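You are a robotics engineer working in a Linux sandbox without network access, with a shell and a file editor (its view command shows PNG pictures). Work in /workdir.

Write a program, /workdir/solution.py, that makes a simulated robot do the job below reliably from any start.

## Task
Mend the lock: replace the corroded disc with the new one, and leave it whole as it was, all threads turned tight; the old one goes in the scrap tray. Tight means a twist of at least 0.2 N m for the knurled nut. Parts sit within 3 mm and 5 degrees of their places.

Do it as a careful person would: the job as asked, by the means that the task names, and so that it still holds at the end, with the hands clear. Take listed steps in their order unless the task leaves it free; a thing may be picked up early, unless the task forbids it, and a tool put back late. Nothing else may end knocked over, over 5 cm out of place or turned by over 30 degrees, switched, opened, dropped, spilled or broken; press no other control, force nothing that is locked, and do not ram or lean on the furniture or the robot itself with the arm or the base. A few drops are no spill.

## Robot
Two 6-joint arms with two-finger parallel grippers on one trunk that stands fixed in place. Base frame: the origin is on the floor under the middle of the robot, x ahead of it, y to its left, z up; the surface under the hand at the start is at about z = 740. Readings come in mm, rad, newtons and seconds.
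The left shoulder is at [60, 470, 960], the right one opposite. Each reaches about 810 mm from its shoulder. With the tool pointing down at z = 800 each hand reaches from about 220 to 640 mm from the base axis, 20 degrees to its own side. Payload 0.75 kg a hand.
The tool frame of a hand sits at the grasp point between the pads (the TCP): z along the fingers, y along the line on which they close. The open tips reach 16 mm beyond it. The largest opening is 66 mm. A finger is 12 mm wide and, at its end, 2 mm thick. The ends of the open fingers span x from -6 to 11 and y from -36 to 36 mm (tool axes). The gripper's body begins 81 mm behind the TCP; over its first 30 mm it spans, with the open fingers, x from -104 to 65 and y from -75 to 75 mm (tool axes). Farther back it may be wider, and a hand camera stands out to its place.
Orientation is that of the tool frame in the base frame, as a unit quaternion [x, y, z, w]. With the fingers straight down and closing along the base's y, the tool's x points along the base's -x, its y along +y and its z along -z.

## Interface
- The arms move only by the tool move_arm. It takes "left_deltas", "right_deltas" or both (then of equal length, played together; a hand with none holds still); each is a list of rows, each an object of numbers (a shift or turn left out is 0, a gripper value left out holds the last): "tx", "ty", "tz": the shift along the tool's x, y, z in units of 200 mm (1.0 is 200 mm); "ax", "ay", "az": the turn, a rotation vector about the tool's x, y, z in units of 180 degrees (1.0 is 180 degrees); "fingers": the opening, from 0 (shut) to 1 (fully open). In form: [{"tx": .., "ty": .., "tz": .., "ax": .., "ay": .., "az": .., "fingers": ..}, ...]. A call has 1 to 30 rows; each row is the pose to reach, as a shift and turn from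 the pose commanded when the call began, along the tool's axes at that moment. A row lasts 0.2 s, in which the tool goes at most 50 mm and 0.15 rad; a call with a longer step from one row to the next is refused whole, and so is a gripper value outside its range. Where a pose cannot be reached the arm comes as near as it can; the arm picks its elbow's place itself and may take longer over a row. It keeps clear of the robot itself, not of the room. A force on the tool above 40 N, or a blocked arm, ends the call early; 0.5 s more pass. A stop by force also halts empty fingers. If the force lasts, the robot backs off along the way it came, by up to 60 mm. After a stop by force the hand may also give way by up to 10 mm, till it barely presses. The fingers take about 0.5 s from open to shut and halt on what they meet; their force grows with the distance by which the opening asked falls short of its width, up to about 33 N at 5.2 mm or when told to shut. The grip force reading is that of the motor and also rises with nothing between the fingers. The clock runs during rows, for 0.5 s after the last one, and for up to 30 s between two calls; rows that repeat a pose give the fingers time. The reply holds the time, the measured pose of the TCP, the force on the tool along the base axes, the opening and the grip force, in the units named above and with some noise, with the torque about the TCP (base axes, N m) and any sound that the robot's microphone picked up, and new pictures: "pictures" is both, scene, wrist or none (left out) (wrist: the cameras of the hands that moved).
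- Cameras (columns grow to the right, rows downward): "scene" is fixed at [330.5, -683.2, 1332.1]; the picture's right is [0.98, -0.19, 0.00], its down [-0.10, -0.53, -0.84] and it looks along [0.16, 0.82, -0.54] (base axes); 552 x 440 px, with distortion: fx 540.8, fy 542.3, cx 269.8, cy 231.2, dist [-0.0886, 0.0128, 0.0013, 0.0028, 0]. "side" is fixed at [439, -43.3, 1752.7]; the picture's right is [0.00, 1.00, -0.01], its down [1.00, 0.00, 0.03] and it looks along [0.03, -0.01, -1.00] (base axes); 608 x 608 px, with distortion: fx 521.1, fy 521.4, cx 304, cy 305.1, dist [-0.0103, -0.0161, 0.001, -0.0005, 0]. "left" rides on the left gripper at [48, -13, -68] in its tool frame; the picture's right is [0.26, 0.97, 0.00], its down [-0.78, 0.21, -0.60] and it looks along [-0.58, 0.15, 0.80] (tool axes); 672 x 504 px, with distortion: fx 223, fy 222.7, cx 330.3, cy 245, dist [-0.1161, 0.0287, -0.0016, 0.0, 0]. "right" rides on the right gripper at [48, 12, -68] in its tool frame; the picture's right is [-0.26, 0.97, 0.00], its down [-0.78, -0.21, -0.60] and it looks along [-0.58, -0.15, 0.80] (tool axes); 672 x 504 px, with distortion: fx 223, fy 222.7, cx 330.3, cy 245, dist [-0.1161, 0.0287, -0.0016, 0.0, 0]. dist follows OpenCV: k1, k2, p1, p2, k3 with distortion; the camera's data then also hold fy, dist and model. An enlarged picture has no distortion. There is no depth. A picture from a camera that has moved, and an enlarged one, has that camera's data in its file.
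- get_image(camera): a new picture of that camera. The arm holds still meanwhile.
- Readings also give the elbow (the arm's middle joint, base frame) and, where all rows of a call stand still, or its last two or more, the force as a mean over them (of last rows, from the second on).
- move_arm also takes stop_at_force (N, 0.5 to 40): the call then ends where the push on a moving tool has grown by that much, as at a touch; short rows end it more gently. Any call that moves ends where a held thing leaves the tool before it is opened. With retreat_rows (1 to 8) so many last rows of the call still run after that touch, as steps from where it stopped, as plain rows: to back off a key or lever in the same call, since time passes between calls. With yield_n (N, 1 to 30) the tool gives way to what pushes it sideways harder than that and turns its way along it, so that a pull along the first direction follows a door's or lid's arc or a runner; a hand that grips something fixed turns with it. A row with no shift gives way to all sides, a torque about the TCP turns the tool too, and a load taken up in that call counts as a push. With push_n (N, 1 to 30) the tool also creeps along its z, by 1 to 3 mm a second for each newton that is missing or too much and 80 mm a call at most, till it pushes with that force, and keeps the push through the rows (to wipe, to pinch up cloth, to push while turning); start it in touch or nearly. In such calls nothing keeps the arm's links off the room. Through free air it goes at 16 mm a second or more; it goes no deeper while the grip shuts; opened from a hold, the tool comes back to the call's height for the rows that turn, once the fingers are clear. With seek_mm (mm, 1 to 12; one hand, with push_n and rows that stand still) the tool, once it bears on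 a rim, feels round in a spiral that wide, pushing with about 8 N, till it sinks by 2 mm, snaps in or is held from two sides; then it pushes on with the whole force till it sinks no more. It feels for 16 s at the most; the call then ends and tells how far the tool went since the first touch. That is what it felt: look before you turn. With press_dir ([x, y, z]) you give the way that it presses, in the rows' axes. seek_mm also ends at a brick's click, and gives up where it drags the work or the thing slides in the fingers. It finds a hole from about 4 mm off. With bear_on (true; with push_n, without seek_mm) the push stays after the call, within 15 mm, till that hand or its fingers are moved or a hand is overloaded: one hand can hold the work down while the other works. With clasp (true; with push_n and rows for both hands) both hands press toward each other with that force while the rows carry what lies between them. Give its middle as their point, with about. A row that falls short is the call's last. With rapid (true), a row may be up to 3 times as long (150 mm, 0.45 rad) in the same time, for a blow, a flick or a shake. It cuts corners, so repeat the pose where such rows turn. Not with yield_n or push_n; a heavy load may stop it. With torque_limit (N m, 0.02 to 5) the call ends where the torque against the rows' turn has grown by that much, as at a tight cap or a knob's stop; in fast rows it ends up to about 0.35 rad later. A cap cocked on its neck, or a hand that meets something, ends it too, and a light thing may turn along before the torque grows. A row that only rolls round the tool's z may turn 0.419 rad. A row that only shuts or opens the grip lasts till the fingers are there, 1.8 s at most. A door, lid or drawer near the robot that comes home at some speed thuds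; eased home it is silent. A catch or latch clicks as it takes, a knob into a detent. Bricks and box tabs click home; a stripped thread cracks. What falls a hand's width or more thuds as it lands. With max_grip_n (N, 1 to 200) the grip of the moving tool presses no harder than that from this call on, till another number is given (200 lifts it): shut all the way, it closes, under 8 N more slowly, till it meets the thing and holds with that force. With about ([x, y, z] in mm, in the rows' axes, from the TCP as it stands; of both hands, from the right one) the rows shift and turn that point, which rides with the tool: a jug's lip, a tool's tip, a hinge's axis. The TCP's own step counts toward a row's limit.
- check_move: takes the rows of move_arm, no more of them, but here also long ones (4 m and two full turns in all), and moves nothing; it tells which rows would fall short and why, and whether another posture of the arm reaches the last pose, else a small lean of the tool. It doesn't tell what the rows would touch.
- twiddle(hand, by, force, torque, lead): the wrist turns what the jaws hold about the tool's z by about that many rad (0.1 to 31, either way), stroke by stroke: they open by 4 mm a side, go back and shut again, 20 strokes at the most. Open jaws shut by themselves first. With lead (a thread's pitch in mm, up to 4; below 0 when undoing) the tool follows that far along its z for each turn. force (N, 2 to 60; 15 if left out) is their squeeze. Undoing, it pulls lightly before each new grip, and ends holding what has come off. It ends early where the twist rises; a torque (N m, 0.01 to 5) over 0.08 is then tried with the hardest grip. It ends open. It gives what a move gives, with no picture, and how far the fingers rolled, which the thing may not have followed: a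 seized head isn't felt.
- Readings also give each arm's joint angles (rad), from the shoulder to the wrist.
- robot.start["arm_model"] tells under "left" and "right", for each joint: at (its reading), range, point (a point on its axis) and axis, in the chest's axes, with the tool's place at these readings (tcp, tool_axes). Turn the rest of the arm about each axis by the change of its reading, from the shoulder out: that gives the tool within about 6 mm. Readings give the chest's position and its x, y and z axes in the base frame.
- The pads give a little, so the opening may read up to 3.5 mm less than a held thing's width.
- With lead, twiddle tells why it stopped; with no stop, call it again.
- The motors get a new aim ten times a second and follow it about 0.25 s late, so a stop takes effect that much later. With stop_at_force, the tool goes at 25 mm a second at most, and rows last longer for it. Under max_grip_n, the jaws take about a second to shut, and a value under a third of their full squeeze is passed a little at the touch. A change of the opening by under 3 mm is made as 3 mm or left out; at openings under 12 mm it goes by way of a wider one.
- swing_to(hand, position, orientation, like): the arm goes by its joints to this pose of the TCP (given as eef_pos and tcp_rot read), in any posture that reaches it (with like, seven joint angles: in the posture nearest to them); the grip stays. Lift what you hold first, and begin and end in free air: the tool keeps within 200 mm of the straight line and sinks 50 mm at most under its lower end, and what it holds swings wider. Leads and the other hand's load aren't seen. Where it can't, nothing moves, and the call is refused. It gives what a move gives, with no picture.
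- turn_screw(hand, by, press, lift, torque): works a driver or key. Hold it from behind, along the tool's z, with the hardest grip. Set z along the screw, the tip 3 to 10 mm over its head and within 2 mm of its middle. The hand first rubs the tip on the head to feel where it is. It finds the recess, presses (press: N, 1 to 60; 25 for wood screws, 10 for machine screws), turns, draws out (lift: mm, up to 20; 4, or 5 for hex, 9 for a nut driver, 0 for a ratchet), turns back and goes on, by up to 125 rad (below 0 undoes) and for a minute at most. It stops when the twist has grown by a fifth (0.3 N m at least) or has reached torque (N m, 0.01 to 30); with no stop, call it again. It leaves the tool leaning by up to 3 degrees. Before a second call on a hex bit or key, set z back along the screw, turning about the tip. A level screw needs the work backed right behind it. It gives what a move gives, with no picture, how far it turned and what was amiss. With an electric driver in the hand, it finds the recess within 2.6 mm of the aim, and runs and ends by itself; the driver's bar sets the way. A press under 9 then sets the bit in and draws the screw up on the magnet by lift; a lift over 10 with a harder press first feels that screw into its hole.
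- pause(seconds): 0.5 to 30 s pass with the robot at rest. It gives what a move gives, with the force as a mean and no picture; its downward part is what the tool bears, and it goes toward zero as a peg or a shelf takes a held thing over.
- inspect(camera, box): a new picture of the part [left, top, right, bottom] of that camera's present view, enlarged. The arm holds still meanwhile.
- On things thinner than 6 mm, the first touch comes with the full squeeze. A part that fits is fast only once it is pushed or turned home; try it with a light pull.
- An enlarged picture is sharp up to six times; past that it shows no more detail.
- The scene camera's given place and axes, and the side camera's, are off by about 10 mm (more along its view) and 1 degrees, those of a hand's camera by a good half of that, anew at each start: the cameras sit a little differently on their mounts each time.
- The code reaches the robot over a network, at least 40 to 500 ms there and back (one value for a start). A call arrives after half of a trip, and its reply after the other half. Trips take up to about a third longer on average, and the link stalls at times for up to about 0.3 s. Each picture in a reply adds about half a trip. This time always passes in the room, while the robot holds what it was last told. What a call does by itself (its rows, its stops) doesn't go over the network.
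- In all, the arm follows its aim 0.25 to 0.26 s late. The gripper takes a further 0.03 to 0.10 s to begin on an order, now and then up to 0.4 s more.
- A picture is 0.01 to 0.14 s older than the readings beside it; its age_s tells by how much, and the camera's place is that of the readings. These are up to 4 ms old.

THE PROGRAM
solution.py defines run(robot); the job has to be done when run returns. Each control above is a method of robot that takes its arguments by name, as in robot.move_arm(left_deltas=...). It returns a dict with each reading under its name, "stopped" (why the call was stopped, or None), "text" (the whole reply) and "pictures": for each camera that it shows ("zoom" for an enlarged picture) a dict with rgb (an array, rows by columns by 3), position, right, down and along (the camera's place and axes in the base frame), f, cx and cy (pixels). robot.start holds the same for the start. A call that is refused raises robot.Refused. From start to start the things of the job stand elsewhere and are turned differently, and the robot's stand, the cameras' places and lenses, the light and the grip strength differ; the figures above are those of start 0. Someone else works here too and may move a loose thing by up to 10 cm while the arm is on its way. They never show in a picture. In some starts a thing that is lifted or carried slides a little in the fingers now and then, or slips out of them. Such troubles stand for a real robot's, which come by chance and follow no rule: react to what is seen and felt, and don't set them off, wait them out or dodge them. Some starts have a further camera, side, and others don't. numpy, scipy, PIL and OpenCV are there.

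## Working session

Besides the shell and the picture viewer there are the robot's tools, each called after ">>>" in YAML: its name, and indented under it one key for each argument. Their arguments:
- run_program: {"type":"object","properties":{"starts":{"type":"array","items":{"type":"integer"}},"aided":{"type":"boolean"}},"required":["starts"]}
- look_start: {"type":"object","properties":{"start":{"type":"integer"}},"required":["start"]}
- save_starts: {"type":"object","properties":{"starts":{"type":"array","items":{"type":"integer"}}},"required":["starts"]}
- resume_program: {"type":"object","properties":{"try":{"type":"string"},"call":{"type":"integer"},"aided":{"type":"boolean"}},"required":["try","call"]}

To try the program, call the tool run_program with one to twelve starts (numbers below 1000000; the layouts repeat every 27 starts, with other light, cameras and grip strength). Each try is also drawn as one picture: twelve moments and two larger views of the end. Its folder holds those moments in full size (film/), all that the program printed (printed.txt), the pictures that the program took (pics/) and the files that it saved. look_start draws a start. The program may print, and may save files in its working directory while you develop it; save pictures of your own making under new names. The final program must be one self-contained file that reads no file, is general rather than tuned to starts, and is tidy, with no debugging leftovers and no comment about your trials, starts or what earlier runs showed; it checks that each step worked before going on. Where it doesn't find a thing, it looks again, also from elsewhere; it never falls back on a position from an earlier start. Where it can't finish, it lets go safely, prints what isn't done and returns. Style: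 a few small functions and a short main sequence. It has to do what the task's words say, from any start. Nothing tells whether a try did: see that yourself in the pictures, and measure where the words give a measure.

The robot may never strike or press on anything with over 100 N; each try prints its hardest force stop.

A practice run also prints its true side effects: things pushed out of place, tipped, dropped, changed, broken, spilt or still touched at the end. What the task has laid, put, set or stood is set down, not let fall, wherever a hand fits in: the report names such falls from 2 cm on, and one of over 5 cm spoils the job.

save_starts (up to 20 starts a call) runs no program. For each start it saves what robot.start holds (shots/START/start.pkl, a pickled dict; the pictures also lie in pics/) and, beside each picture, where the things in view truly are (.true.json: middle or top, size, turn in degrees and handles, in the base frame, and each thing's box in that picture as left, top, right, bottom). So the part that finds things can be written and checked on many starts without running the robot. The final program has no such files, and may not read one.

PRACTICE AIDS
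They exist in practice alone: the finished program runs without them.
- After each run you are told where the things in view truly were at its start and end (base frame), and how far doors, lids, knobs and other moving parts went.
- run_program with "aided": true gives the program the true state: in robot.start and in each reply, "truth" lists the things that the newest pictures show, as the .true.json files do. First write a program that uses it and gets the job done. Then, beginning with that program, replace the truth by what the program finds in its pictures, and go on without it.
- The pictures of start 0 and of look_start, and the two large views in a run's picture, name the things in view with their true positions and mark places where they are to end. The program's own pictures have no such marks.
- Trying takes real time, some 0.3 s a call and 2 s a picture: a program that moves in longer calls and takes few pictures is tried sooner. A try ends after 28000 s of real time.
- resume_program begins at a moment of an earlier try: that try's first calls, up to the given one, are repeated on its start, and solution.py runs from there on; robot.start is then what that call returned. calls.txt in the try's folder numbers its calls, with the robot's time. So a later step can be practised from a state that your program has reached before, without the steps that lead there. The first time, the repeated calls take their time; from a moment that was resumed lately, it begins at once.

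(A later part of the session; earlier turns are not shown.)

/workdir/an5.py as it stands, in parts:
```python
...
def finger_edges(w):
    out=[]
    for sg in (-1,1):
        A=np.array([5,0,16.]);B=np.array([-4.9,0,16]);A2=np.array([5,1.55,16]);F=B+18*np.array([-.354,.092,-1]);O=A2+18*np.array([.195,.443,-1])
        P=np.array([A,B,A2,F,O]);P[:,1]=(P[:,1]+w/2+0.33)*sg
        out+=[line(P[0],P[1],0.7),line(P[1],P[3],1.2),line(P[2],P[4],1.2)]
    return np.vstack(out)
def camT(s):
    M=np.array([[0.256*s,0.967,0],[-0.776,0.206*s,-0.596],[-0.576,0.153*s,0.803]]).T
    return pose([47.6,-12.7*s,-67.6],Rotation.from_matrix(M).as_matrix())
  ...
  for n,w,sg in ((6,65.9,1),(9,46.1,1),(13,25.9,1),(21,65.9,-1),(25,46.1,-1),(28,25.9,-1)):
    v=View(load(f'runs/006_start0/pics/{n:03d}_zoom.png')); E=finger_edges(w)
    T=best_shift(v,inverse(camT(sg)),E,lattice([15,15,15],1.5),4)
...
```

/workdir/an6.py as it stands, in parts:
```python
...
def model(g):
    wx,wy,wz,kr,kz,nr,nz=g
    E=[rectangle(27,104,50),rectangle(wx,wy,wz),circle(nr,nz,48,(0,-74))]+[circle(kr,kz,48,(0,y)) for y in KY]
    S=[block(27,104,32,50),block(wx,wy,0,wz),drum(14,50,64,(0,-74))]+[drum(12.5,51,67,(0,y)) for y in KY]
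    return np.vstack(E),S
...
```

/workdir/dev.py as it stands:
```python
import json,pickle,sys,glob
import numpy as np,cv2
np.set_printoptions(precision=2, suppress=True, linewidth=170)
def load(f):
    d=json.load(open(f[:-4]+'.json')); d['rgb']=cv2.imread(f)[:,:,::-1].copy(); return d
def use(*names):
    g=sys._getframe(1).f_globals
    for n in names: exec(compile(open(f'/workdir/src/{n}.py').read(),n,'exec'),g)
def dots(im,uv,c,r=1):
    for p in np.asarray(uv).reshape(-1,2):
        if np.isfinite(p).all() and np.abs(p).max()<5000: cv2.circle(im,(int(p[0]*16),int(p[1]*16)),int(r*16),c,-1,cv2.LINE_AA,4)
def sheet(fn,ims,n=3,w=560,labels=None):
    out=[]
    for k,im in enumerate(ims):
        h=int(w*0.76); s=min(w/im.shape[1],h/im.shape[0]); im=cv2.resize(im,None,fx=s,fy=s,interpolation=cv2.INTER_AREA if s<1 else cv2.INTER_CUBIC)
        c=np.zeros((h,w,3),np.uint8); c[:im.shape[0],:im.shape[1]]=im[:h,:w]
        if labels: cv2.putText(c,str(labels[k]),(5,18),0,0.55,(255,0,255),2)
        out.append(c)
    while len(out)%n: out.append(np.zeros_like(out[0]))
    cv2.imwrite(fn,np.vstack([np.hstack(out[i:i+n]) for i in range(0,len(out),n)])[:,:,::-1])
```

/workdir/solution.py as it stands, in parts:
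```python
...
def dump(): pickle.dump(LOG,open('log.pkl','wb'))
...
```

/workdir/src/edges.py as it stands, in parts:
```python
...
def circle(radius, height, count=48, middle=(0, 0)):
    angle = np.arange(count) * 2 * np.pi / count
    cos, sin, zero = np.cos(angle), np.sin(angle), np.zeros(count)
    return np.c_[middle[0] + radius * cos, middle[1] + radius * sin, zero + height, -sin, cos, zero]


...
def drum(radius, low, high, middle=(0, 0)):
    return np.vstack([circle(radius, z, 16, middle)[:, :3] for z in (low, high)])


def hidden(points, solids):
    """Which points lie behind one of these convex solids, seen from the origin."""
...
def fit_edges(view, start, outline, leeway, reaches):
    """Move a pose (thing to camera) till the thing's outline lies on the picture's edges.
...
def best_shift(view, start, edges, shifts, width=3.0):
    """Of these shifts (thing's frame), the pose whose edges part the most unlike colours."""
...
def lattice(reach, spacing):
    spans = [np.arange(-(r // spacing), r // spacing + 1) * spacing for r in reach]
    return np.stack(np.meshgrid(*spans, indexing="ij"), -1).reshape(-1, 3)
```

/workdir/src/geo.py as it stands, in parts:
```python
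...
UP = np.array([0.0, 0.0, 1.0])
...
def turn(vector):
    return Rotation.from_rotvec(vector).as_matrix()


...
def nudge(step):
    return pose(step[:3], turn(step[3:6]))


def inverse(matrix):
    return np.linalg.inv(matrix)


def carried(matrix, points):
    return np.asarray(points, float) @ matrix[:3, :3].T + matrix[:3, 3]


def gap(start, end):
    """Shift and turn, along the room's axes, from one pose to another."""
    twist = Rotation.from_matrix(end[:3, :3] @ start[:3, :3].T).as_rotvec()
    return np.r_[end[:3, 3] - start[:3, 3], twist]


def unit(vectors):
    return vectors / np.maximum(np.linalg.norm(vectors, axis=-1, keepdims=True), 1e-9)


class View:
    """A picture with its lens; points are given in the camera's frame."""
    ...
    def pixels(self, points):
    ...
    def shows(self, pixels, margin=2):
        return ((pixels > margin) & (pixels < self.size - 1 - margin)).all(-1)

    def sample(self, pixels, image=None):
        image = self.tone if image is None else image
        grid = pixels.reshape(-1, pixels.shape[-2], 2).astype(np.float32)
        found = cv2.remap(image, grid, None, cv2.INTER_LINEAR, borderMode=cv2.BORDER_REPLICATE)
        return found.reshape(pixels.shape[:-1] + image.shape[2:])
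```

View /workdir/v/a.png

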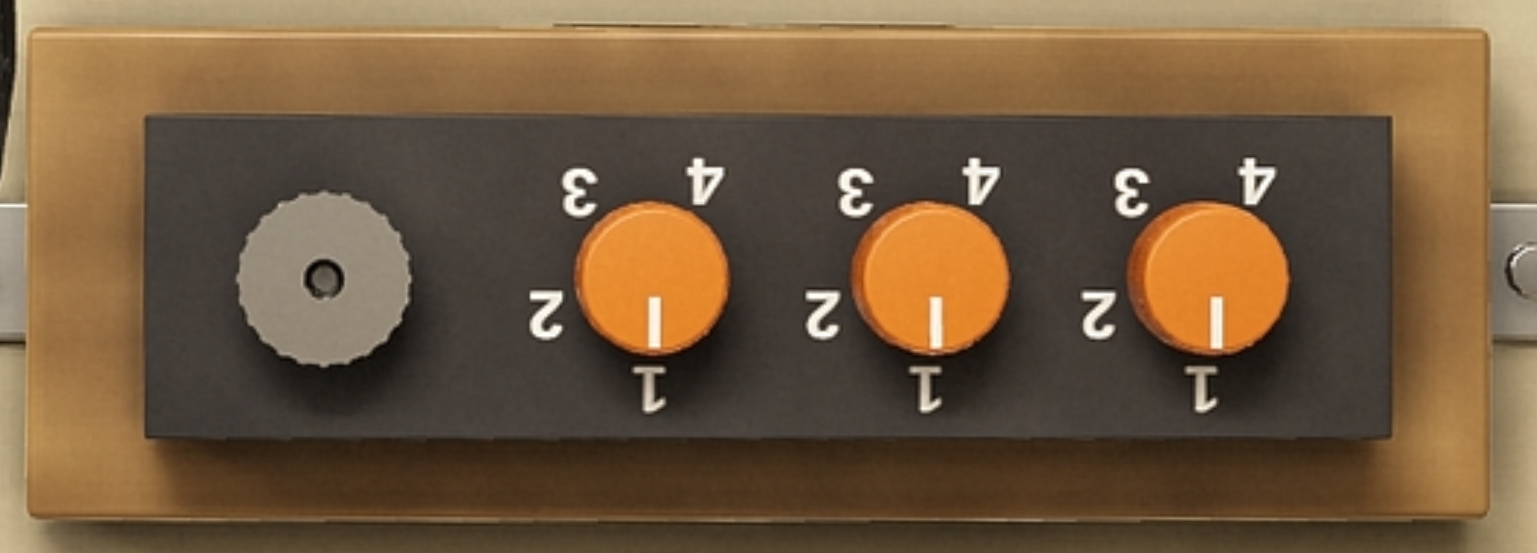

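```bash
cd /workdir; cat > src/chain.py <<'E'


class Chain:
    """The six moving joints of one arm."""
    MOVING = [0, 1, 3, 4, 5, 6]

    def __init__(self, model, chest):
        self.rest = np.array(model["at"])[self.MOVING]
        self.range = np.array(model["range"])[self.MOVING]
        self.points = carried(chest, np.array(model["point"])[self.MOVING])
        self.axes = unit(np.array(model["axis"])[self.MOVING]) @ chest[:3, :3].T
        self.tool = chest @ pose(model["tcp"], Rotation.from_matrix(np.array(model["tool_axes"]).T).as_matrix())

    def frames(self, joints):
        links = [np.eye(4)]
        for point, axes in zip(self.points, turn(self.axes * (joints - self.rest)[:, None])):
            links.append(links[-1] @ pose(point - axes @ point, axes))
        return links

    def pose(self, joints):
        return self.frames(joints)[-1] @ self.tool

    def slopes(self, joints):
        """The tool's shift and turn for a turn of each joint, and the tool's pose."""
        links = self.frames(joints)
        tool = links[-1] @ self.tool
        axes = np.array([link[:3, :3] @ axis for link, axis in zip(links, self.axes)])
        points = np.array([carried(link, point) for link, point in zip(links, self.points)])
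        return np.vstack([np.cross(axes, tool[:3, 3] - points).T, axes.T]), tool

    def solve(self, goal, near):
        """Joint angles for a pose of the tool, or None where it is out of reach."""
        joints = np.array(near, float)
        for _ in range(40):
            slopes, tool = self.slopes(joints)
            step = np.linalg.lstsq(slopes, gap(tool, goal), rcond=1e-9)[0]
            size = np.abs(step).max()
            joints = np.clip(joints + step * min(1.0, 0.25 / (size + 1e-12)), *self.range.T)
            if size < 1e-6:
                return joints
        return None


def leaning(place, heading, lean):
    """Tool pose with the fingers down, their tips swung out toward the heading."""
    return pose(place, turn(UP * heading) @ turn([0, -lean, 0]) @ np.diag([-1.0, 1.0, -1.0]))
E
cat > src/e3.py <<'E'
import pickle
np.set_printoptions(precision=2, suppress=True, linewidth=160)
LOG=[]
class A:
    def __init__(s,robot,side):
        s.robot,s.side=robot,side; st=robot.start
        s.K=Chain(st['arm_model'][side],pose(st['chest position'])); s.take(st); s.c=s.q.copy()
    def take(s,r):
        s.r=r; s.T=pose(r[s.side+'_eef_pos'],Rotation.from_quat(r[s.side+'_tcp_rot']).as_matrix())
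        s.qr=np.array(r[s.side+'_joint angles'])[Chain.MOVING]; s.q=s.K.solve(s.T,s.qr)
    def send(s,qs,tag='',**kw):
        T0=inverse(s.K.pose(s.c)); rows=[]
        for q in qs:
            d=gap(np.eye(4),T0@s.K.pose(q)); rows.append(dict(zip(('tx','ty','tz','ax','ay','az'),map(float,np.r_[d[:3]/200,d[3:]/np.pi]))))
        r=s.robot.move_arm(**{s.side+'_deltas':rows},**kw); s.c=np.array(qs[-1]); s.take(r)
        LOG.append(dict(side=s.side,tag=tag,c=s.c,q=s.q,qr=s.qr,t=r['time'],F=r[s.side+'_force'],stopped=r['stopped']))
    def lin(s,q,n,tag=''): s.send([s.c+(q-s.c)*(i+1)/n for i in range(n)],tag)
    def pic(s):
        r=s.robot.inspect(camera=s.side,box=[170,10,490,250]); LOG.append(dict(side=s.side,tag='pic',c=s.c,q=s.q,qr=s.qr,T=s.T,t=s.r['time']))
def run(robot):
    L,R=A(robot,'left'),A(robot,'right')
    R.lin(R.K.solve(leaning([330,-300,1000],0.5,0),R.q),12)
    robot.inspect(camera='left',box=[210,120,460,308])
    q0=L.K.solve(leaning([467,49,890],-0.8,0.26),L.q); print(q0)
    L.lin(q0,15); L.pic()
    for j,amp in enumerate([0.02,0.05,0.05,0.04,0.04,0.05]):
        e=np.eye(6)[j]*amp
        for k,n in ((-1,1),(0,1),(0.1,1),(0.2,1),(0.2,8),(0.1,1),(-1,8),(-1.1,1),(-1.1,8),(0,8)):
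            L.lin(q0+e*k,n,f'j{j} {k} {n}')
            if k in(-1,0): L.pic()
    pickle.dump((LOG,robot.start['arm_model']),open('log.pkl','wb'))
E
cat src/geo.py src/chain.py src/e3.py > solution.py
```

```text
(no output)
```

>>> run_program:
  starts: [0,4]
  aided: true

```text
start 0: the program ran to its end; ended at 112 s after 88 calls; force stops 0; side effects: none; picture: runs/007_start0/film.png
truly, at the start (base frame, mm): disc middle [322.0, 194.0, 746.0], turned -169.0 degrees; lock cover middle [467.0, 22.0, 781.0], turned -90.0 degrees; knurled nut middle [467.0, -52.0, 797.0], turned -90.0 degrees; lock knob middle [467.0, 95.0, 799.0], turned -90.0 degrees; lock knob middle [467.0, 49.0, 799.0], turned -90.0 degrees; lock knob middle [467.0, 3.0, 799.0], turned -90.0 degrees; scrap top [553.0, 272.0, 744.0], turned -88.0 degrees; scrap tray middle [553.0, 272.0, 751.0], turned -88.0 degrees; leaflet middle [678.0, -100.0, 873.0], turned -75.0 degrees
truly, at the end (base frame, mm): disc middle [322.0, 194.0, 746.0], turned -169.0 degrees; lock cover middle [467.0, 22.0, 781.0], turned -90.0 degrees; knurled nut middle [467.0, -52.0, 797.0], turned -90.0 degrees; lock knob middle [467.0, 95.0, 799.0], turned -90.0 degrees; lock knob middle [467.0, 49.0, 799.0], turned -90.0 degrees; lock knob middle [467.0, 3.0, 799.0], turned -90.0 degrees; scrap top [553.0, 272.0, 744.0], turned -88.0 degrees; leaflet middle [678.0, -100.0, 873.0], turned -75.0 degrees; scrap tray middle [553.0, 272.0, 751.0], turned -88.0 degrees
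[ 0.8   0.71  1.08 -0.    1.09  0.  ]

start 4: the program ran to its end; ended at 101 s after 88 calls; force stops 0; side effects: none; picture: runs/007_start4/film.png
truly, at the start (base frame, mm): disc middle [294.0, -137.0, 746.0], turned -87.0 degrees; lock cover middle [467.0, 22.0, 781.0], turned -90.0 degrees; knurled nut middle [467.0, -52.0, 797.0], turned -90.0 degrees; lock knob middle [467.0, 95.0, 799.0], turned -90.0 degrees; lock knob middle [467.0, 49.0, 799.0], turned -90.0 degrees; lock knob middle [467.0, 3.0, 799.0], turned -90.0 degrees; scrap top [474.0, 341.0, 744.0], turned -120.0 degrees; scrap tray middle [474.0, 341.0, 751.0], turned -120.0 degrees
truly, at the end (base frame, mm): disc middle [294.0, -137.0, 746.0], turned -87.0 degrees; lock cover middle [467.0, 22.0, 781.0], turned -90.0 degrees; knurled nut middle [467.0, -52.0, 797.0], turned -90.0 degrees; lock knob middle [467.0, 95.0, 799.0], turned -90.0 degrees; lock knob middle [467.0, 49.0, 799.0], turned -90.0 degrees; lock knob middle [467.0, 3.0, 799.0], turned -90.0 degrees; scrap top [474.0, 341.0, 744.0], turned -120.0 degrees; leaflet middle [777.0, 49.0, 873.0], turned -70.0 degrees; scrap tray middle [474.0, 341.0, 751.0], turned -120.0 degrees
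[ 0.8   0.71  1.08 -0.    1.09  0.  ]
```

```bash
cd /workdir; cat > src/marks.py <<'E'


SPINDLES = (72.0, 26.0, -20.0)
STUD = -74.0
COVER_TOP = 50.0
NUMERALS = np.array([(x, y + spindle, area) for spindle in SPINDLES for x, y, area in
                     ((18.9, 0.32, 14.0), (6.25, -17.05, 25.5), (-14.08, -11.8, 25.8), (-16.0, 9.2, 26.2))])


def flattened(view, seen, half_x, half_y, height, scale):
    """The picture as it would look from straight above, on a level plane of the thing."""
    x, y = np.meshgrid(np.arange(-half_x, half_x, 1 / scale), np.arange(-half_y, half_y, 1 / scale), indexing="ij")
    points = np.stack([x, y, np.full_like(x, height)], -1)
    spots = view.pixels(carried(seen, points))
    return view.sample(spots, view.rgb).astype(np.float32), points, view.shows(spots)


def find_numerals(view, seen, solids, reach):
    flat, points, shown = flattened(view, seen, 36, 110, COVER_TOP, 4)
    pale = flat.min(2)
    ground = cv2.morphologyEx(pale, cv2.MORPH_OPEN, np.ones((17, 17), np.uint8))
    peak = cv2.dilate(pale, np.ones((13, 13), np.uint8))
    ink = (pale > (ground + peak) / 2) & (peak > ground + 35) & (peak > 1.5 * ground) & shown
    count, labels, stats, middles = cv2.connectedComponentsWithStats(ink.astype(np.uint8))
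    middles = middles[1:, ::-1] / 4 + points[0, 0, :2]
    areas = stats[1:, 4] / 16
    pairs = []
    for x, y, area in NUMERALS:
        corners = carried(seen, [(x + a, y + b, COVER_TOP) for a in (-4, 0, 4) for b in (-3, 0, 3)])
        if count < 2 or hidden(corners, solids).any() or not view.shows(view.pixels(corners), 4).all():
            continue
        away = np.linalg.norm(middles - (x, y), axis=1) + 99 * (np.abs(np.log(areas / area)) > 0.5)
        if away.min() < reach:
            pairs.append((x, y, COVER_TOP, *view.pixels(carried(seen, [*middles[away.argmin()], COVER_TOP]))))
    return np.array(pairs).reshape(-1, 5)
E
cat > an8.py <<'E'
from dev import *
use('geo','edges','chain','marks')
from an5 import camT,finger_edges
def finger_solids(w):
    out=[]
    for sg in (-1,1):
        P=np.array([[6,-1,17],[-6,-1,17],[6,3,17],[-6,3,17],[21,3,-58],[-33,3,-58],[21,38,-58],[-33,38,-58.]]);P[:,1]=(P[:,1]+w/2)*sg; out.append(P)
    return out
S=[drum(14,50,64,(0,-74))]+[drum(12.8,51,68,(0,y)) for y in SPINDLES]
def lockfit(v,T,F):
    E=np.vstack([circle(11.8,67,32,(0,y)) for y in SPINDLES]+[circle(3,50,8,n[:2]) for n in NUMERALS])
    # coarse: numerals white + knobs orange
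    rgb=v.rgb.astype(np.float32); org=((rgb[...,0]-rgb[...,2])>120)&(rgb[...,0]>1.4*rgb[...,1])&(rgb[...,1]>60); org=cv2.GaussianBlur(org.astype(np.float32),(0,0),2)
    P=np.vstack([np.vstack([circle(r,z,8,(0,y))[:,:3] for r,z in((10,67),(11.5,53))]) for y in SPINDLES]); sh=lattice([24,24,12],1.5)
    sc=v.sample(v.pixels(carried(T,P)[None]+(sh@T[:3,:3].T)[:,None]),org).mean(1)
    T=T@pose(sh[sc>sc.max()-0.01].mean(0))
    for reach in (7,4,2):
        pr=find_numerals(v,T,[carried(T,s) for s in S]+F,reach)
        r=least_squares(lambda x:np.r_[(v.pixels(carried(T@nudge(x),pr[:,:3]))-pr[:,3:]).ravel(),x[3:]/0.2],np.zeros(6),loss='soft_l1',x_scale=[1,1,1,.01,.01,.01])
        T=T@nudge(r.x)
    return T,len(pr),np.sqrt(np.mean(r.fun**2))
if __name__=='__main__':
  for run in sys.argv[1:]:
    LOG,am=pickle.load(open(run+'/log.pkl','rb')); fs=sorted(glob.glob(run+'/pics/*zoom.png'))
    v=View(load(fs[0])); E=finger_edges(65.4); T=best_shift(v,inverse(camT(1)),E,lattice([15,15,15],1.5),4); T,sh=fit_edges(v,T,lambda T:E,[10,10,10,.005,.005,.005],[8,5,3,2]); he=inverse(T); print(he[:3,3],sh)
    K=Chain(am['left'],pose([0,0,960])); F=[carried(T,s) for s in finger_solids(66)]; k=1; line_=''
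    for e in LOG:
        if e['side']!='left': continue
        if e['tag']=='pic':
            v=View(load(fs[k]));k+=1
            T,n,rms=lockfit(v,inverse(e['T']@he)@pose([467,22.5,740]),F); true=pose([467,22.5,740])@inverse(T)@inverse(he)
            d=gap(e['T'],true); line_+=f'\n      true-read {d[:3]} {np.degrees(d[3:])} dq {(K.solve(true,e["q"])-e["q"])*1e3} n{n} {rms:.2f}'
        elif e['tag']:
            j=int(e['tag'][1]); 
            if e['tag'].endswith(' -1 1'): line_+=f'\nj{j}:'
            e['s']=f"{e['tag'][3:]}:{(e['c']-e['q'])[j]*1e3:.1f}"
    print(line_)
    for j in range(6): print(j,' | '.join(e['s'] for e in LOG if e.get('s') and e['tag'][1]==str(j)))
E
python3 an8.py runs/007_start0 runs/007_start4
```

```text
[ 35.12  -9.89 -59.1 ] 0.9883720930232558

      true-read [-3.84 -3.36 -0.35] [ 1.14 -3.41 -1.54] dq [ 28.01 -19.63  42.54 -63.77 -48.47  17.64] n6 0.04
j0:
      true-read [-4.51 -2.76 -0.32] [ 1.26 -3.26 -1.53] dq [ 27.69 -22.36  46.88 -62.34 -48.16  16.68] n5 0.04
      true-read [-4.95 -3.11 -0.24] [ 1.24 -3.37 -1.58] dq [ 29.21 -22.68  47.37 -64.32 -48.82  17.92] n6 0.05
      true-read [-3.7  -3.1  -0.46] [ 1.36 -2.78 -1.69] dq [ 24.89 -14.03  31.1  -55.22 -33.8    8.77] n5 0.05
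      true-read [-4.8  -2.99 -0.37] [ 1.19 -3.7  -1.55] dq [ 30.09 -25.78  54.81 -69.39 -57.65  21.47] n6 0.04
j1:
      true-read [-4.79 -2.89  1.21] [ 1.18 -3.65 -1.49] dq [ 29.76 -27.21  51.75 -68.35 -52.57  20.93] n5 0.03
      true-read [-5.1  -2.97 -0.85] [ 1.32 -3.46 -1.5 ] dq [ 29.89 -22.83  50.12 -67.61 -51.33  20.97] n6 0.05
      true-read [-4.68 -2.97 -0.44] [ 1.31 -3.36 -1.49] dq [ 28.88 -21.51  45.98 -65.54 -47.55  18.97] n6 0.06
      true-read [-5.12 -2.78 -0.84] [ 1.25 -3.5  -1.64] dq [ 29.44 -24.47  53.2  -66.48 -54.24  17.78] n6 0.05
j2:
      true-read [-5.02 -3.9   0.74] [ 1.26 -3.77 -1.41] dq [ 31.77 -25.14  50.27 -71.95 -53.4   23.41] n4 0.04
      true-read [-4.56 -2.88 -0.57] [ 1.24 -3.08 -1.59] dq [ 26.75 -19.56  42.4  -59.4  -43.6   13.48] n6 0.04
      true-read [-5.81 -2.69 -0.4 ] [ 1.14 -3.93 -1.46] dq [ 31.36 -32.73  68.62 -72.51 -67.52  22.69] n5 0.05
      true-read [-4.79 -2.63 -0.59] [ 1.12 -3.4  -1.55] dq [ 27.91 -24.67  52.9  -63.4  -54.13  17.32] n6 0.08
j3:
      true-read [-4.54 -2.8  -0.05] [ 1.2  -3.56 -1.68] dq [ 28.63 -24.79  52.59 -67.16 -54.    18.4 ] n5 0.04
      true-read [-5.27 -3.46 -0.53] [ 1.09 -3.14 -1.58] dq [ 28.27 -21.67  46.72 -59.19 -48.26  16.07] n6 0.05
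      true-read [-4.29 -2.95 -0.09] [ 1.15 -3.17 -1.63] dq [ 26.63 -20.84  44.43 -60.32 -46.21  14.99] n5 0.03
      true-read [-5.24 -3.05 -0.29] [ 1.15 -3.53 -1.59] dq [ 29.84 -25.57  53.85 -66.28 -55.15  20.13] n6 0.04
j4:
      true-read [-3.58 -3.4  -0.35] [ 1.13 -3.04 -1.62] dq [ 25.01 -15.83  35.44 -57.33 -41.36  11.28] n5 0.07
      true-read [-5.01 -2.44 -0.68] [ 1.33 -3.25 -1.59] dq [ 28.1  -22.35  48.16 -63.98 -47.3   16.93] n6 0.03
      true-read [-4.95 -2.76 -0.32] [ 1.13 -3.65 -1.61] dq [ 28.97 -26.47  56.27 -67.89 -58.59  18.94] n6 0.04
      true-read [-5.   -2.89 -0.48] [ 1.28 -3.45 -1.57] dq [ 29.44 -23.41  50.03 -66.73 -51.02  19.54] n6 0.04
j5:
      true-read [-4.44 -2.77 -0.31] [ 1.23 -3.44 -1.61] dq [ 28.33 -22.81  48.2  -65.03 -50.48  17.09] n6 0.06
      true-read [-4.73 -2.67 -0.43] [ 1.03 -3.67 -1.61] dq [ 28.75 -27.53  58.12 -65.91 -60.87  18.  ] n6 0.06
      true-read [-4.49 -2.51 -0.41] [ 1.1  -3.38 -1.58] dq [ 27.26 -24.51  51.87 -62.37 -53.4   16.09] n6 0.03
      true-read [-4.68 -2.65 -0.43] [ 1.12 -3.35 -1.58] dq [ 27.64 -24.06  50.94 -62.29 -52.35  16.33] n6 0.04
0 -1 1:-2.6 | 0 1:1.8 | 0.1 1:1.4 | 0.2 1:2.0 | 0.2 8:0.8 | 0.1 1:-1.1 | -1 8:-3.5 | -1.1 1:-3.1 | -1.1 8:-2.5 | 0 8:2.5
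1 -1 1:-41.5 | 0 1:13.3 | 0.1 1:6.5 | 0.2 1:10.1 | 0.2 8:8.2 | 0.1 1:3.2 | -1 8:-36.7 | -1.1 1:-40.3 | -1.1 8:-39.0 | 0 8:8.3
2 -1 1:-12.3 | 0 1:8.5 | 0.1 1:3.0 | 0.2 1:5.4 | 0.2 8:3.3 | 0.1 1:0.5 | -1 8:-2.1 | -1.1 1:0.8 | -1.1 8:0.1 | 0 8:8.0
3 -1 1:-9.0 | 0 1:5.8 | 0.1 1:5.1 | 0.2 1:-1.6 | 0.2 8:-1.6 | 0.1 1:-6.7 | -1 8:-10.6 | -1.1 1:0.0 | -1.1 8:1.4 | 0 8:4.7
4 -1 1:-6.7 | 0 1:6.0 | 0.1 1:-4.0 | 0.2 1:2.3 | 0.2 8:0.1 | 0.1 1:-9.4 | -1 8:-12.2 | -1.1 1:-9.0 | -1.1 8:-10.5 | 0 8:1.9
5 -1 1:-5.9 | 0 1:12.1 | 0.1 1:12.6 | 0.2 1:4.4 | 0.2 8:4.5 | 0.1 1:-1.5 | -1 8:-2.5 | -1.1 1:-7.8 | -1.1 8:-7.8 | 0 8:4.1
[ 47.9  -14.01 -75.07] 0.5106382978723404

      true-read [ 1.74  1.07 -2.56] [-4.05  1.7   0.84] dq [-27.87 -16.01  44.72  83.07 -56.66 -35.29] n7 0.10
j0:
      true-read [ 0.19  1.93 -2.89] [-3.93  0.99  0.84] dq [-23.34 -26.96  66.63  71.29 -74.52 -28.57] n5 0.06
      true-read [-1.21  1.59 -2.38] [-3.77  0.31  0.92] dq [-16.92 -35.46  81.44  57.25 -88.37 -17.49] n5 0.07
      true-read [-0.65  1.49 -2.09] [-3.79  0.62  0.99] dq [-19.08 -31.2   72.09  62.39 -79.04 -19.24] n5 0.06
      true-read [ 2.24  1.28 -3.01] [-3.84  2.25  0.88] dq [-30.13  -8.18  30.43  87.15 -40.64 -36.56] n6 0.09
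j1:
      true-read [ 1.63  1.53 -1.36] [-3.89  1.62  0.9 ] dq [-26.95 -18.41  44.77  78.77 -53.46 -30.94] n6 0.08
      true-read [ 0.76  1.62 -4.  ] [-3.69  1.73  0.97] dq [-25.44 -15.87  48.44  76.93 -56.1  -28.5 ] n6 0.07
      true-read [ 1.27  1.43 -1.43] [-3.82  1.51  0.83] dq [-25.61 -19.52  47.1   76.28 -55.45 -30.33] n6 0.07
      true-read [ 0.95  1.28 -2.84] [-3.81  1.51  0.93] dq [-24.81 -18.51  50.07  75.63 -59.26 -28.19] n6 0.07
j2:
      true-read [ 1.46  1.26 -1.3 ] [-3.99  1.32  0.72] dq [-25.24 -22.77  53.99  76.48 -63.62 -30.33] n5 0.06
      true-read [ 0.83  1.86 -3.95] [-3.8   1.71  0.9 ] dq [-26.35 -17.71  51.99  78.84 -59.33 -31.06] n6 0.09
      true-read [ 0.89  1.7  -2.11] [-3.8   1.47  0.72] dq [-24.85 -22.22  54.81  75.55 -60.85 -29.17] n5 0.06
      true-read [ 0.89  1.4  -2.66] [-3.81  1.46  0.94] dq [-24.61 -19.68  51.71  74.85 -60.49 -28.1 ] n6 0.09
j3:
      true-read [-1.64  1.9  -2.6 ] [-3.85 -0.03  0.8 ] dq [-15.62 -41.19  92.83  51.94 -99.99 -13.6 ] n5 0.08
      true-read [ 0.77  1.57 -2.81] [-3.91  1.63  0.96] dq [-25.97 -19.7   51.9   78.78 -59.89 -29.84] n6 0.08
      true-read [-3.54  1.67 -2.11] [-3.81 -1.    0.85] dq [  -7.98  -53.61  115.63   33.5  -121.84    2.1 ] n5 0.08
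      true-read [ 1.46  1.64 -3.08] [-3.75  2.2   0.96] dq [-28.83 -10.97  35.62  84.83 -42.87 -34.03] n6 0.07
j4:
      true-read [ 1.47  1.41 -2.36] [-3.9   1.52  0.97] dq [-25.75 -18.16  48.58  78.28 -59.31 -30.25] n6 0.09
      true-read [ 2.15  1.85 -3.11] [-3.74  2.55  0.92] dq [-31.59  -6.19  26.57  90.4  -33.75 -38.59] n6 0.09
      true-read [ 1.4   1.76 -2.52] [-3.79  1.55  0.98] dq [-25.7  -17.88  48.34  77.11 -57.43 -29.6 ] n6 0.07
      true-read [ 0.89  1.64 -2.73] [-3.63  1.7   0.98] dq [-25.21 -16.32  45.07  75.89 -51.78 -28.61] n6 0.09
j5:
      true-read [-0.65  1.   -2.43] [-3.7   0.56  0.75] dq [-17.9  -29.76  70.66  60.41 -79.54 -21.98] n5 0.09
      true-read [ 2.17  1.13 -3.08] [-3.78  2.37  0.96] dq [-30.02  -6.33  27.    87.54 -37.13 -35.5 ] n6 0.11
      true-read [-1.02  1.8  -2.17] [-3.91  0.2   0.84] dq [-17.6  -38.14  86.34  58.09 -93.97 -19.92] n5 0.06
      true-read [ 2.78  1.22 -3.09] [-3.81  2.36  0.95] dq [-31.    -5.13  25.14  88.4  -36.71 -37.04] n6 0.09
0 -1 1:-4.4 | 0 1:4.6 | 0.1 1:4.5 | 0.2 1:4.4 | 0.2 8:3.9 | 0.1 1:1.7 | -1 8:-3.0 | -1.1 1:-0.8 | -1.1 8:-0.7 | 0 8:1.8
1 -1 1:-42.7 | 0 1:2.9 | 0.1 1:1.8 | 0.2 1:-0.4 | 0.2 8:-1.8 | 0.1 1:-6.4 | -1 8:-39.7 | -1.1 1:-40.8 | -1.1 8:-40.7 | 0 8:5.0
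2 -1 1:1.7 | 0 1:15.0 | 0.1 1:11.1 | 0.2 1:11.6 | 0.2 8:5.7 | 0.1 1:3.5 | -1 8:9.0 | -1.1 1:5.5 | -1.1 8:7.2 | 0 8:12.5
3 -1 1:-7.9 | 0 1:9.5 | 0.1 1:10.8 | 0.2 1:1.3 | 0.2 8:-2.0 | 0.1 1:2.1 | -1 8:3.7 | -1.1 1:-0.3 | -1.1 8:-0.2 | 0 8:5.6
4 -1 1:-15.2 | 0 1:-2.4 | 0.1 1:0.9 | 0.2 1:-5.6 | 0.2 8:-6.6 | 0.1 1:-11.1 | -1 8:-14.2 | -1.1 1:-17.4 | -1.1 8:-18.4 | 0 8:-0.5
5 -1 1:-9.4 | 0 1:-0.2 | 0.1 1:5.7 | 0.2 1:3.5 | 0.2 8:0.9 | 0.1 1:-4.1 | -1 8:-6.0 | -1.1 1:-11.0 | -1.1 8:-11.2 | 0 8:3.3
```

```bash
cd /workdir; cat > src/edges.py <<'E'


ANY, WARM, COOL, DARK, PALE = (0, 0), (1, 0), (-1, 0), (0, -1), (0, 1)


def line(start, end, spacing, cue):
    """Points along an edge: place, direction, and how the inside differs (warmth, brightness)."""
    length = np.linalg.norm(end - start)
    count = max(1, round(length / spacing))
    share = (np.arange(count)[:, None] + 0.5) / count
    return np.c_[start + share * (end - start), np.tile([*(end - start) / length, *cue], (count, 1))]


class Solid:
    """A convex body. It hides what lies behind it and, given a cue, lends its outline to a fit."""

    def __init__(self, corners, cue=None, spacing=2.0, opaque=True):
        self.corners, self.cue, self.spacing, self.opaque = np.array(corners, float), cue, spacing, opaque
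        hull = ConvexHull(self.corners)
        self.planes = np.unique(hull.equations.round(6), axis=0)
        self.facets = hull.equations
        self.seams = np.array([(a, b, *np.delete(hull.simplices[a], k))
                               for a, others in enumerate(hull.neighbors) for k, b in enumerate(others) if a < b])

    def outline(self, eye):
        facing = self.facets[:, :3] @ eye + self.facets[:, 3] > 0
        edges = [np.zeros((0, 8))]
        for _, _, i, j in self.seams[facing[self.seams[:, 0]] != facing[self.seams[:, 1]]]:
            a, b = self.corners[i], self.corners[j]
            if np.cross(a - eye, b - eye) @ (self.corners.mean(0) - eye) < 0:
                a, b = b, a
            edges.append(line(a, b, self.spacing, self.cue))
        return np.vstack(edges)

    def hides(self, eye, points):
        slope = (points - eye) @ self.planes[:, :3].T
        cross = -(self.planes[:, :3] @ eye + self.planes[:, 3]) / np.where(np.abs(slope) < 1e-9, 1e-9, slope)
        enter = np.where(slope < 0, cross, 0).max(1)
        leave = np.where(slope >= 0, cross, np.inf).min(1)
        return (enter < leave) & (enter < 1 - 0.3 / np.linalg.norm(points - eye, axis=1))


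def block(half_x, half_y, *levels):
    """Corners of a box; a level is a height, or a height and how far the sides are drawn in there."""
    levels = [level if np.ndim(level) else (level, 0) for level in levels]
    return [(a * (half_x - inset), b * (half_y - inset), z) for a in (-1, 1) for b in (-1, 1) for z, inset in levels]


def drum(*rings, y=0.0, count=40):
    """Corners of a turned part from its rings (radius, height)."""
    angles = np.arange(count) * 2 * np.pi / count
    return [(r * np.cos(a), y + r * np.sin(a), z) for r, z in rings for a in angles]


def hidden(points, others):
    """Which points (camera's frame) lie behind other things, each given as (solids, pose)."""
    blocked = np.zeros(len(points), bool)
    for solids, seen in others:
        back = inverse(seen)
        for solid in solids:
            if solid.opaque:
                blocked |= solid.hides(back[:3, 3], carried(back, points))
    return blocked


def outline(solids, seen, others=()):
    """The edges of a thing that show in this pose, in the thing's frame."""
    eye = inverse(seen)[:3, 3]
    edges = []
    for solid in solids:
        if solid.cue is not None:
            own = solid.outline(eye)
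            rest = [([other for other in solids if other is not solid], seen), *others]
            points = carried(seen, own[:, :3])
            edges.append(own[~hidden(points, rest) & (points[:, 2] > 10)])
    return np.vstack(edges)


def across(view, seen, edges):
    """Where edges lie in the picture, and the direction out of the thing."""
    spots = view.pixels(carried(seen, edges[:, :3]))
    along = unit(view.pixels(carried(seen, edges[:, :3] + 0.1 * edges[:, 3:6])) - spots)
    return spots, along[:, ::-1] * [1, -1]


def agreement(inner, outer, cues):
    """From -1 to 1: how well the colours on the two sides of edges differ in the way of their cues."""
    def traits(tone):
        return np.stack([(tone[..., 0] - tone[..., 2]) / tone.sum(-1) * 25, np.log(tone.sum(-1)) * 5], -1)

    change = traits(inner) - traits(outer)
    told = np.abs(cues).sum(-1) > 0
    return np.clip(np.where(told, (change * cues).sum(-1), np.abs(change).sum(-1)), -1, 1)


def edge_offsets(view, spots, normals, cues, reach):
    """How far out from each spot the nearest edge of the right kind lies, and how clear it is."""
    steps = np.arange(-reach - 3, reach + 4.0)
    tracks = spots[:, None] + steps[None, :, None] * normals[:, None]
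    sideways = normals[:, None, ::-1] * [1, -1]
    profile = sum(view.sample(tracks + k * sideways) for k in (-2.0, 0.0, 2.0)) / 3
    change = np.linalg.norm(profile[:, 3:-1] - profile[:, 1:-3], axis=2) / 2
    before, here, after = change[:, :-2], change[:, 1:-1], change[:, 2:]
    clear = np.maximum(agreement(profile[:, :-6], profile[:, 6:], cues[:, None]), 0) * np.minimum(here / 5, 1)
    clear *= (here >= before) & (here > after) & (clear > 0.15)
    best = (clear * here ** 0.25 * np.exp(-(steps[3:-3] / reach) ** 2)).argmax(1)
    a, b, c, clear = (values[np.arange(len(spots)), best] for values in (before, here, after, clear))
    return steps[3:-3][best] + np.clip(0.5 * (a - c) / np.minimum(a - 2 * b + c, -1e-6), -0.5, 0.5), clear


def edge_matches(view, seen, edges, reach):
    """Rows of: point on the thing, pixel that it should lie on, direction in which that counts, trust."""
    spots, normals = across(view, seen, edges)
    shown = view.shows(spots, 5)
    if not shown.any():
        return np.zeros((0, 8))
    edges, spots, normals = edges[shown], spots[shown], normals[shown]
    offsets, clear = edge_offsets(view, spots, normals, edges[:, 6:], reach)
    return np.c_[edges[:, :3], spots + offsets[:, None] * normals, normals, clear]


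def misses(view, seen, matches):
    return ((view.pixels(carried(seen, matches[:, :3])) - matches[:, 3:5]) * matches[:, 5:7]).sum(1)


def fit(view, start, match, leeway, reaches, pivot=(0, 0, 0)):
    """Move a thing's pose (in the camera's frame) till it lies on what match(pose, reach) finds.

    leeway says how far the start may be wrong (mm and rad, about the pivot, along the thing's axes).
    Returns the pose and the share of the thing's features that were found where they belong.
    """
    def moved(step):
        return start @ pose(pivot) @ nudge(step) @ pose(np.negative(pivot))

    step, share, firmness = np.zeros(6), 0.0, np.array(leeway, float) ** -2
    for reach in reaches:
        matches = match(moved(step), reach)
        if len(matches) < 10:
            return start, 0.0
        miss, scale = misses(view, moved(step), matches), max(0.7, reach / 3)
        slopes = np.array([(misses(view, moved(step + probe), matches) - miss) / probe.max()
                           for probe in np.diag([1e-2] * 3 + [1e-4] * 3)]).T
        change = np.zeros(6)
        for widen in (3, 2, 1.5, 1, 1, 1, 1, 1):
            weight = matches[:, 7] / (1 + ((miss + slopes @ change) / (widen * scale)) ** 2) ** 2 / (2 * scale ** 2)
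            change = -np.linalg.solve(slopes.T @ (slopes * weight[:, None]) + np.diag(firmness),
                                      slopes.T @ (weight * miss) + firmness * step)
        step = step + change
        share = np.mean((matches[:, 7] > 0) & (np.abs(misses(view, moved(step), matches)) < 1.5))
    return moved(step), share


def best_shift(view, start, edges, shifts, width):
    """The pose, of these shifts along the thing's axes, at which its edges agree best with the picture."""
    edges = edges[::1 + len(edges) // 200]
    _, normals = across(view, start, edges)
    spots = view.pixels(carried(start, edges[:, :3]) + (shifts @ start[:3, :3].T)[:, None])
    merit = agreement(view.sample(spots - width * normals), view.sample(spots + width * normals), edges[:, 6:])
    merit = (merit * view.shows(spots)).mean(1)
    best = np.argsort(-merit)[:1]
    return start @ pose(shifts[best].mean(0)), merit[best[0]]


def lattice(reach, spacing):
    spans = [np.arange(-(r // spacing), r // spacing + 1) * spacing for r in reach]
    return np.stack(np.meshgrid(*spans, indexing="ij"), -1).reshape(-1, 3)
E
cat > src/marks.py <<'E'


SPINDLES = (72.0, 26.0, -20.0)
STUD = -74.0
NUMERALS = np.array([(x, y + spindle, area) for spindle in SPINDLES for x, y, area in
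                     ((18.9, 0.32, 14.0), (6.25, -17.05, 25.5), (-14.08, -11.8, 25.8), (-16.0, 9.2, 26.2))])


def flattened(view, seen, half_x, half_y, height, scale):
    """The picture as it would look from straight above, on a level plane of the thing."""
    x, y = np.meshgrid(np.arange(-half_x, half_x, 1 / scale), np.arange(-half_y, half_y, 1 / scale), indexing="ij")
    points = np.stack([x, y, np.full_like(x, height)], -1)
    spots = view.pixels(carried(seen, points))
    return view.sample(spots, view.rgb).astype(np.float32), points, view.shows(spots)


def numeral_matches(view, seen, height, others, reach):
    """Matches for the white numerals on the cover, whose top lies at this height."""
    flat, points, shown = flattened(view, seen, 36, 110, height, 4)
    pale = flat.min(2)
    ground = cv2.morphologyEx(pale, cv2.MORPH_OPEN, np.ones((17, 17), np.uint8))
    peak = cv2.dilate(pale, np.ones((13, 13), np.uint8))
    ink = (pale > (ground + peak) / 2) & (peak > ground + 35) & (peak > 1.5 * ground) & shown
    _, _, stats, middles = cv2.connectedComponentsWithStats(ink.astype(np.uint8))
    middles, areas = middles[1:, ::-1] / 4 + points[0, 0, :2], stats[1:, 4] / 16
    patches = carried(seen, [(x + a, y + b, height) for x, y, _ in NUMERALS for a in (-4, 0, 4) for b in (-3, 0, 3)])
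    clear = (~hidden(patches, others) & view.shows(view.pixels(patches), 4)).reshape(len(NUMERALS), -1).all(1)
    matches = []
    for x, y, area in NUMERALS[clear & (len(areas) > 0)]:
        away = np.linalg.norm(middles - (x, y), axis=1) + 99 * (np.abs(np.log(areas / area)) > 0.5)
        if away.min() < reach:
            spot = view.pixels(carried(seen, [*middles[away.argmin()], height]))
            matches += [(x, y, height, *spot, *direction, 12.0) for direction in np.eye(2)]
    return np.array(matches).reshape(-1, 8)


def finger_edges(opening):
    """The outline of both fingertips in the hand's frame, whose origin lies midway between the tips."""
    edges = []
    for side in (-1, 1):
        near, far, outer = np.array([(5, 0, 0), (-4.9, 0, 0), (5, 1.55, 0)])
        corners = [far + [-6.4, 1.66, -18], far, near, outer, outer + [3.5, 8.0, -18]]
        corners = [(corner + [0, opening / 2 + 0.1, 0]) * [1, side, 1] for corner in corners]
        edges += [line(*(corners[k], corners[k + 1])[::side], 0.8, DARK) for k in (0, 1, 3)]
    return np.vstack(edges)


FINGERS = [Solid([(x, side * y, z) for z, xs, ys in ((1, (6, -6), (-0.7, 3)), (-74, (21, -33), (3, 38)))
                  for x in xs for y in ys]) for side in (-1, 1)]


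def fingers_in_view(hand, opening):
    """The fingers as things that hide others; hand is the hand's pose in the camera's frame."""
    return [([finger], hand @ pose((0, side * opening / 2, 0))) for finger, side in zip(FINGERS, (-1, 1))]
E
cat > an9.py <<'E'
from dev import *
use('geo','edges','chain','marks')
def camT(s):
    M=np.array([[0.256*s,0.967,0],[-0.776,0.206*s,-0.596],[-0.576,0.153*s,0.803]]).T
    return pose([47.6,-12.7*s,-67.6],Rotation.from_matrix(M).as_matrix())
TIP=pose([3.6,0,16])
def handeye(f,s,w):
    v=View(load(f)); E=finger_edges(w); T,m=best_shift(v,inverse(camT(s))@TIP,E,lattice([16,14,18],1.5),4)
    T,sh=fit(v,T,lambda T,r:edge_matches(v,T,E,r),[10,10,10,.005,.005,.005],[8,5,3,2]); print('hand',inverse(T)[:3,3],m,sh); return T
def model(g):
    wx,wy,wz,wb,r1,z1,r2,z2,r3,z3,nr=g
    return [Solid(block(wx,wy,0,wz-wb,(wz,wb)),WARM,3),Solid(block(27,104,30,50),COOL,3),Solid(drum((nr,50),(nr,64),y=STUD)),Solid(drum((nr,63.99),(nr,64),y=STUD),PALE,opaque=False)]+[Solid(drum((r1,51),(r1,z1),(r2,z2),(r3,z3),y=y),WARM) for y in SPINDLES]
g0=np.array([42,124,30,1,12.5,61,12,66,11,67,13.7])
def lockfit(v,T,S,F,coarse=True,lee=(10,.06)):
    if coarse: T,m=best_shift(v,T,outline(S,T,F),lattice([21,21,15],1.5),4)
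    def match(T,r): return np.vstack([edge_matches(v,T,outline(S,T,F),r),numeral_matches(v,T,50,[(S[2:],T)]+F,5)])
    T,sh=fit(v,T,match,[lee[0]]*3+[lee[1]]*3,[14,10,6,4,3] if coarse else [3,3],(0,0,60))
    return T,sh,match(T,3)
if __name__=='__main__':
    H={1:handeye('runs/006_start0/pics/006_zoom.png',1,65.9),-1:handeye('runs/006_start0/pics/021_zoom.png',-1,65.9)}
    data=[(f'runs/006_start0/pics/{n:03d}_zoom.png',s,H[s]) for n,s in ((40,1),(44,1),(47,1),(51,1),(55,1),(63,-1))]
    fs=sorted(glob.glob('runs/007_start4/pics/*zoom.png')); H4=handeye(fs[0],1,65.9); data+=[(f,1,H4) for f in fs[1:20:6]]
    S=model(g0); V=[];ims=[]
    for f,s,h in data:
        v=View(load(f)); tip=v.read@inverse(camT(s))@TIP; F=fingers_in_view(h,66)
        T,sh,m=lockfit(v,h@inverse(tip)@pose([467,22.5,740]),S,F); V.append([v,T,F,tip,h])
        d=gap(tip,pose([467,22.5,740])@inverse(T)@h); print(f[-12:],round(sh,2),d[:3],np.degrees(d[3:]))
    g=g0.copy()
    for it in range(4):
        # coordinate descent on the shape
        for k in range(len(g)):
            def cost(gk):
                gg=g.copy();gg[k]=gk;S=model(gg);c=[]
                for v,T,F,_,_ in V:
                    m=edge_matches(v,T,outline([S[0]] if k<4 else S[3:4] if k==10 else S[4:],T,F+([(S[1:],T)] if k<4 else [])),4); c+=list(m[:,7]/(1+misses(v,T,m)**2))
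                return np.mean(c)
            c=g[k]+np.array([-1,-.4,-.15,0,.15,.4,1])*(1 if it<2 else .4); g[k]=c[np.argmax([cost(x) for x in c])]
        S=model(g); print(g)
        for e in V: e[1],sh,m=lockfit(e[0],e[1],S,e[2],False)
    for v,T,F,tip,h in V:
        T,sh,m=lockfit(v,T,S,F,False); d=gap(tip,pose([467,22.5,740])@inverse(T)@h); print(round(sh,2),d[:3],np.degrees(d[3:]))
        im=v.rgb.copy(); ok=(m[:,7]>0)&(np.abs(misses(v,T,m))<1.5); uv=v.pixels(carried(T,m[:,:3])); dots(im,uv[ok],(0,255,0)); dots(im,uv[~ok],(255,0,0)); ims.append(im)
    sheet('v/a.png',[ims[i] for i in (0,2,4,6)],2,700)
E
time python3 an9.py
```

```text
hand [ 35.15  -9.97 -75.05] 0.9016393442622951 1.0
hand [ 46.74  13.53 -78.15] 0.9265481917584528 1.0
hand [ 48.25 -13.89 -92.22] 0.7003372692670978 0.5409836065573771
040_zoom.png 0.79 [ 0.17 -4.13  0.26] [ 1.16 -2.77 -1.29]
044_zoom.png 0.88 [-0.79 -3.32  0.95] [ 0.82 -3.26 -0.42]
047_zoom.png 0.67 [ 2.47 -3.78  0.03] [ 1.66 -0.93 -1.41]
051_zoom.png 0.69 [-0.53 -3.31 -0.68] [ 0.58 -2.84 -1.73]
055_zoom.png 0.73 [ 0.86 -3.85 -0.37] [ 1.37 -2.21 -1.95]
063_zoom.png 0.75 [ 3.12 -0.39  0.89] [ 1.13  2.43 -0.83]
005_zoom.png 0.88 [ 5.97 -1.39 -3.42] [-4.12  3.42  1.  ]
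025_zoom.png 0.9 [ 5.93 -1.66 -3.03] [-4.1   3.3   0.98]
054_zoom.png 0.89 [ 5.98 -1.57 -3.01] [-4.09  3.32  0.98]
075_zoom.png 0.87 [ 6.1  -1.95 -3.15] [-3.96  3.41  1.03]
[ 41.85 124.    30.15   1.    12.65  62.    12.4   66.15  11.4   67.    14.1 ]
[ 41.85 124.    30.     1.    12.65  61.6   12.4   66.3   11.8   67.4   14.1 ]
[ 41.79 124.    29.84   1.    12.65  61.44  12.34  66.36  11.8   67.4   14.1 ]
[ 41.73 124.    29.68   1.    12.65  61.5   12.28  66.42  11.8   67.34  14.1 ]
0.85 [-0.43 -3.97  0.35] [ 1.06 -3.13 -1.31]
0.93 [-0.3  -3.5   0.66] [ 0.91 -3.06 -0.33]
0.74 [ 2.19 -3.71 -0.04] [ 1.6  -1.19 -1.39]
0.8 [-0.49 -3.68 -0.63] [ 1.1  -2.76 -1.61]
0.84 [ 0.53 -3.71 -0.31] [ 1.15 -2.67 -2.05]
0.74 [ 2.7  -0.35  0.39] [ 1.22  2.2  -0.88]
0.83 [ 5.12 -1.5  -2.76] [-4.05  2.93  0.96]
0.84 [ 5.13 -1.75 -2.42] [-4.04  2.85  0.95]
0.84 [ 5.21 -1.72 -2.46] [-3.99  2.87  0.95]
0.83 [ 5.37 -1.84 -2.57] [-4.04  2.98  1.  ]
real	0m39.582s
user	0m37.860s
sys	0m1.651s
```

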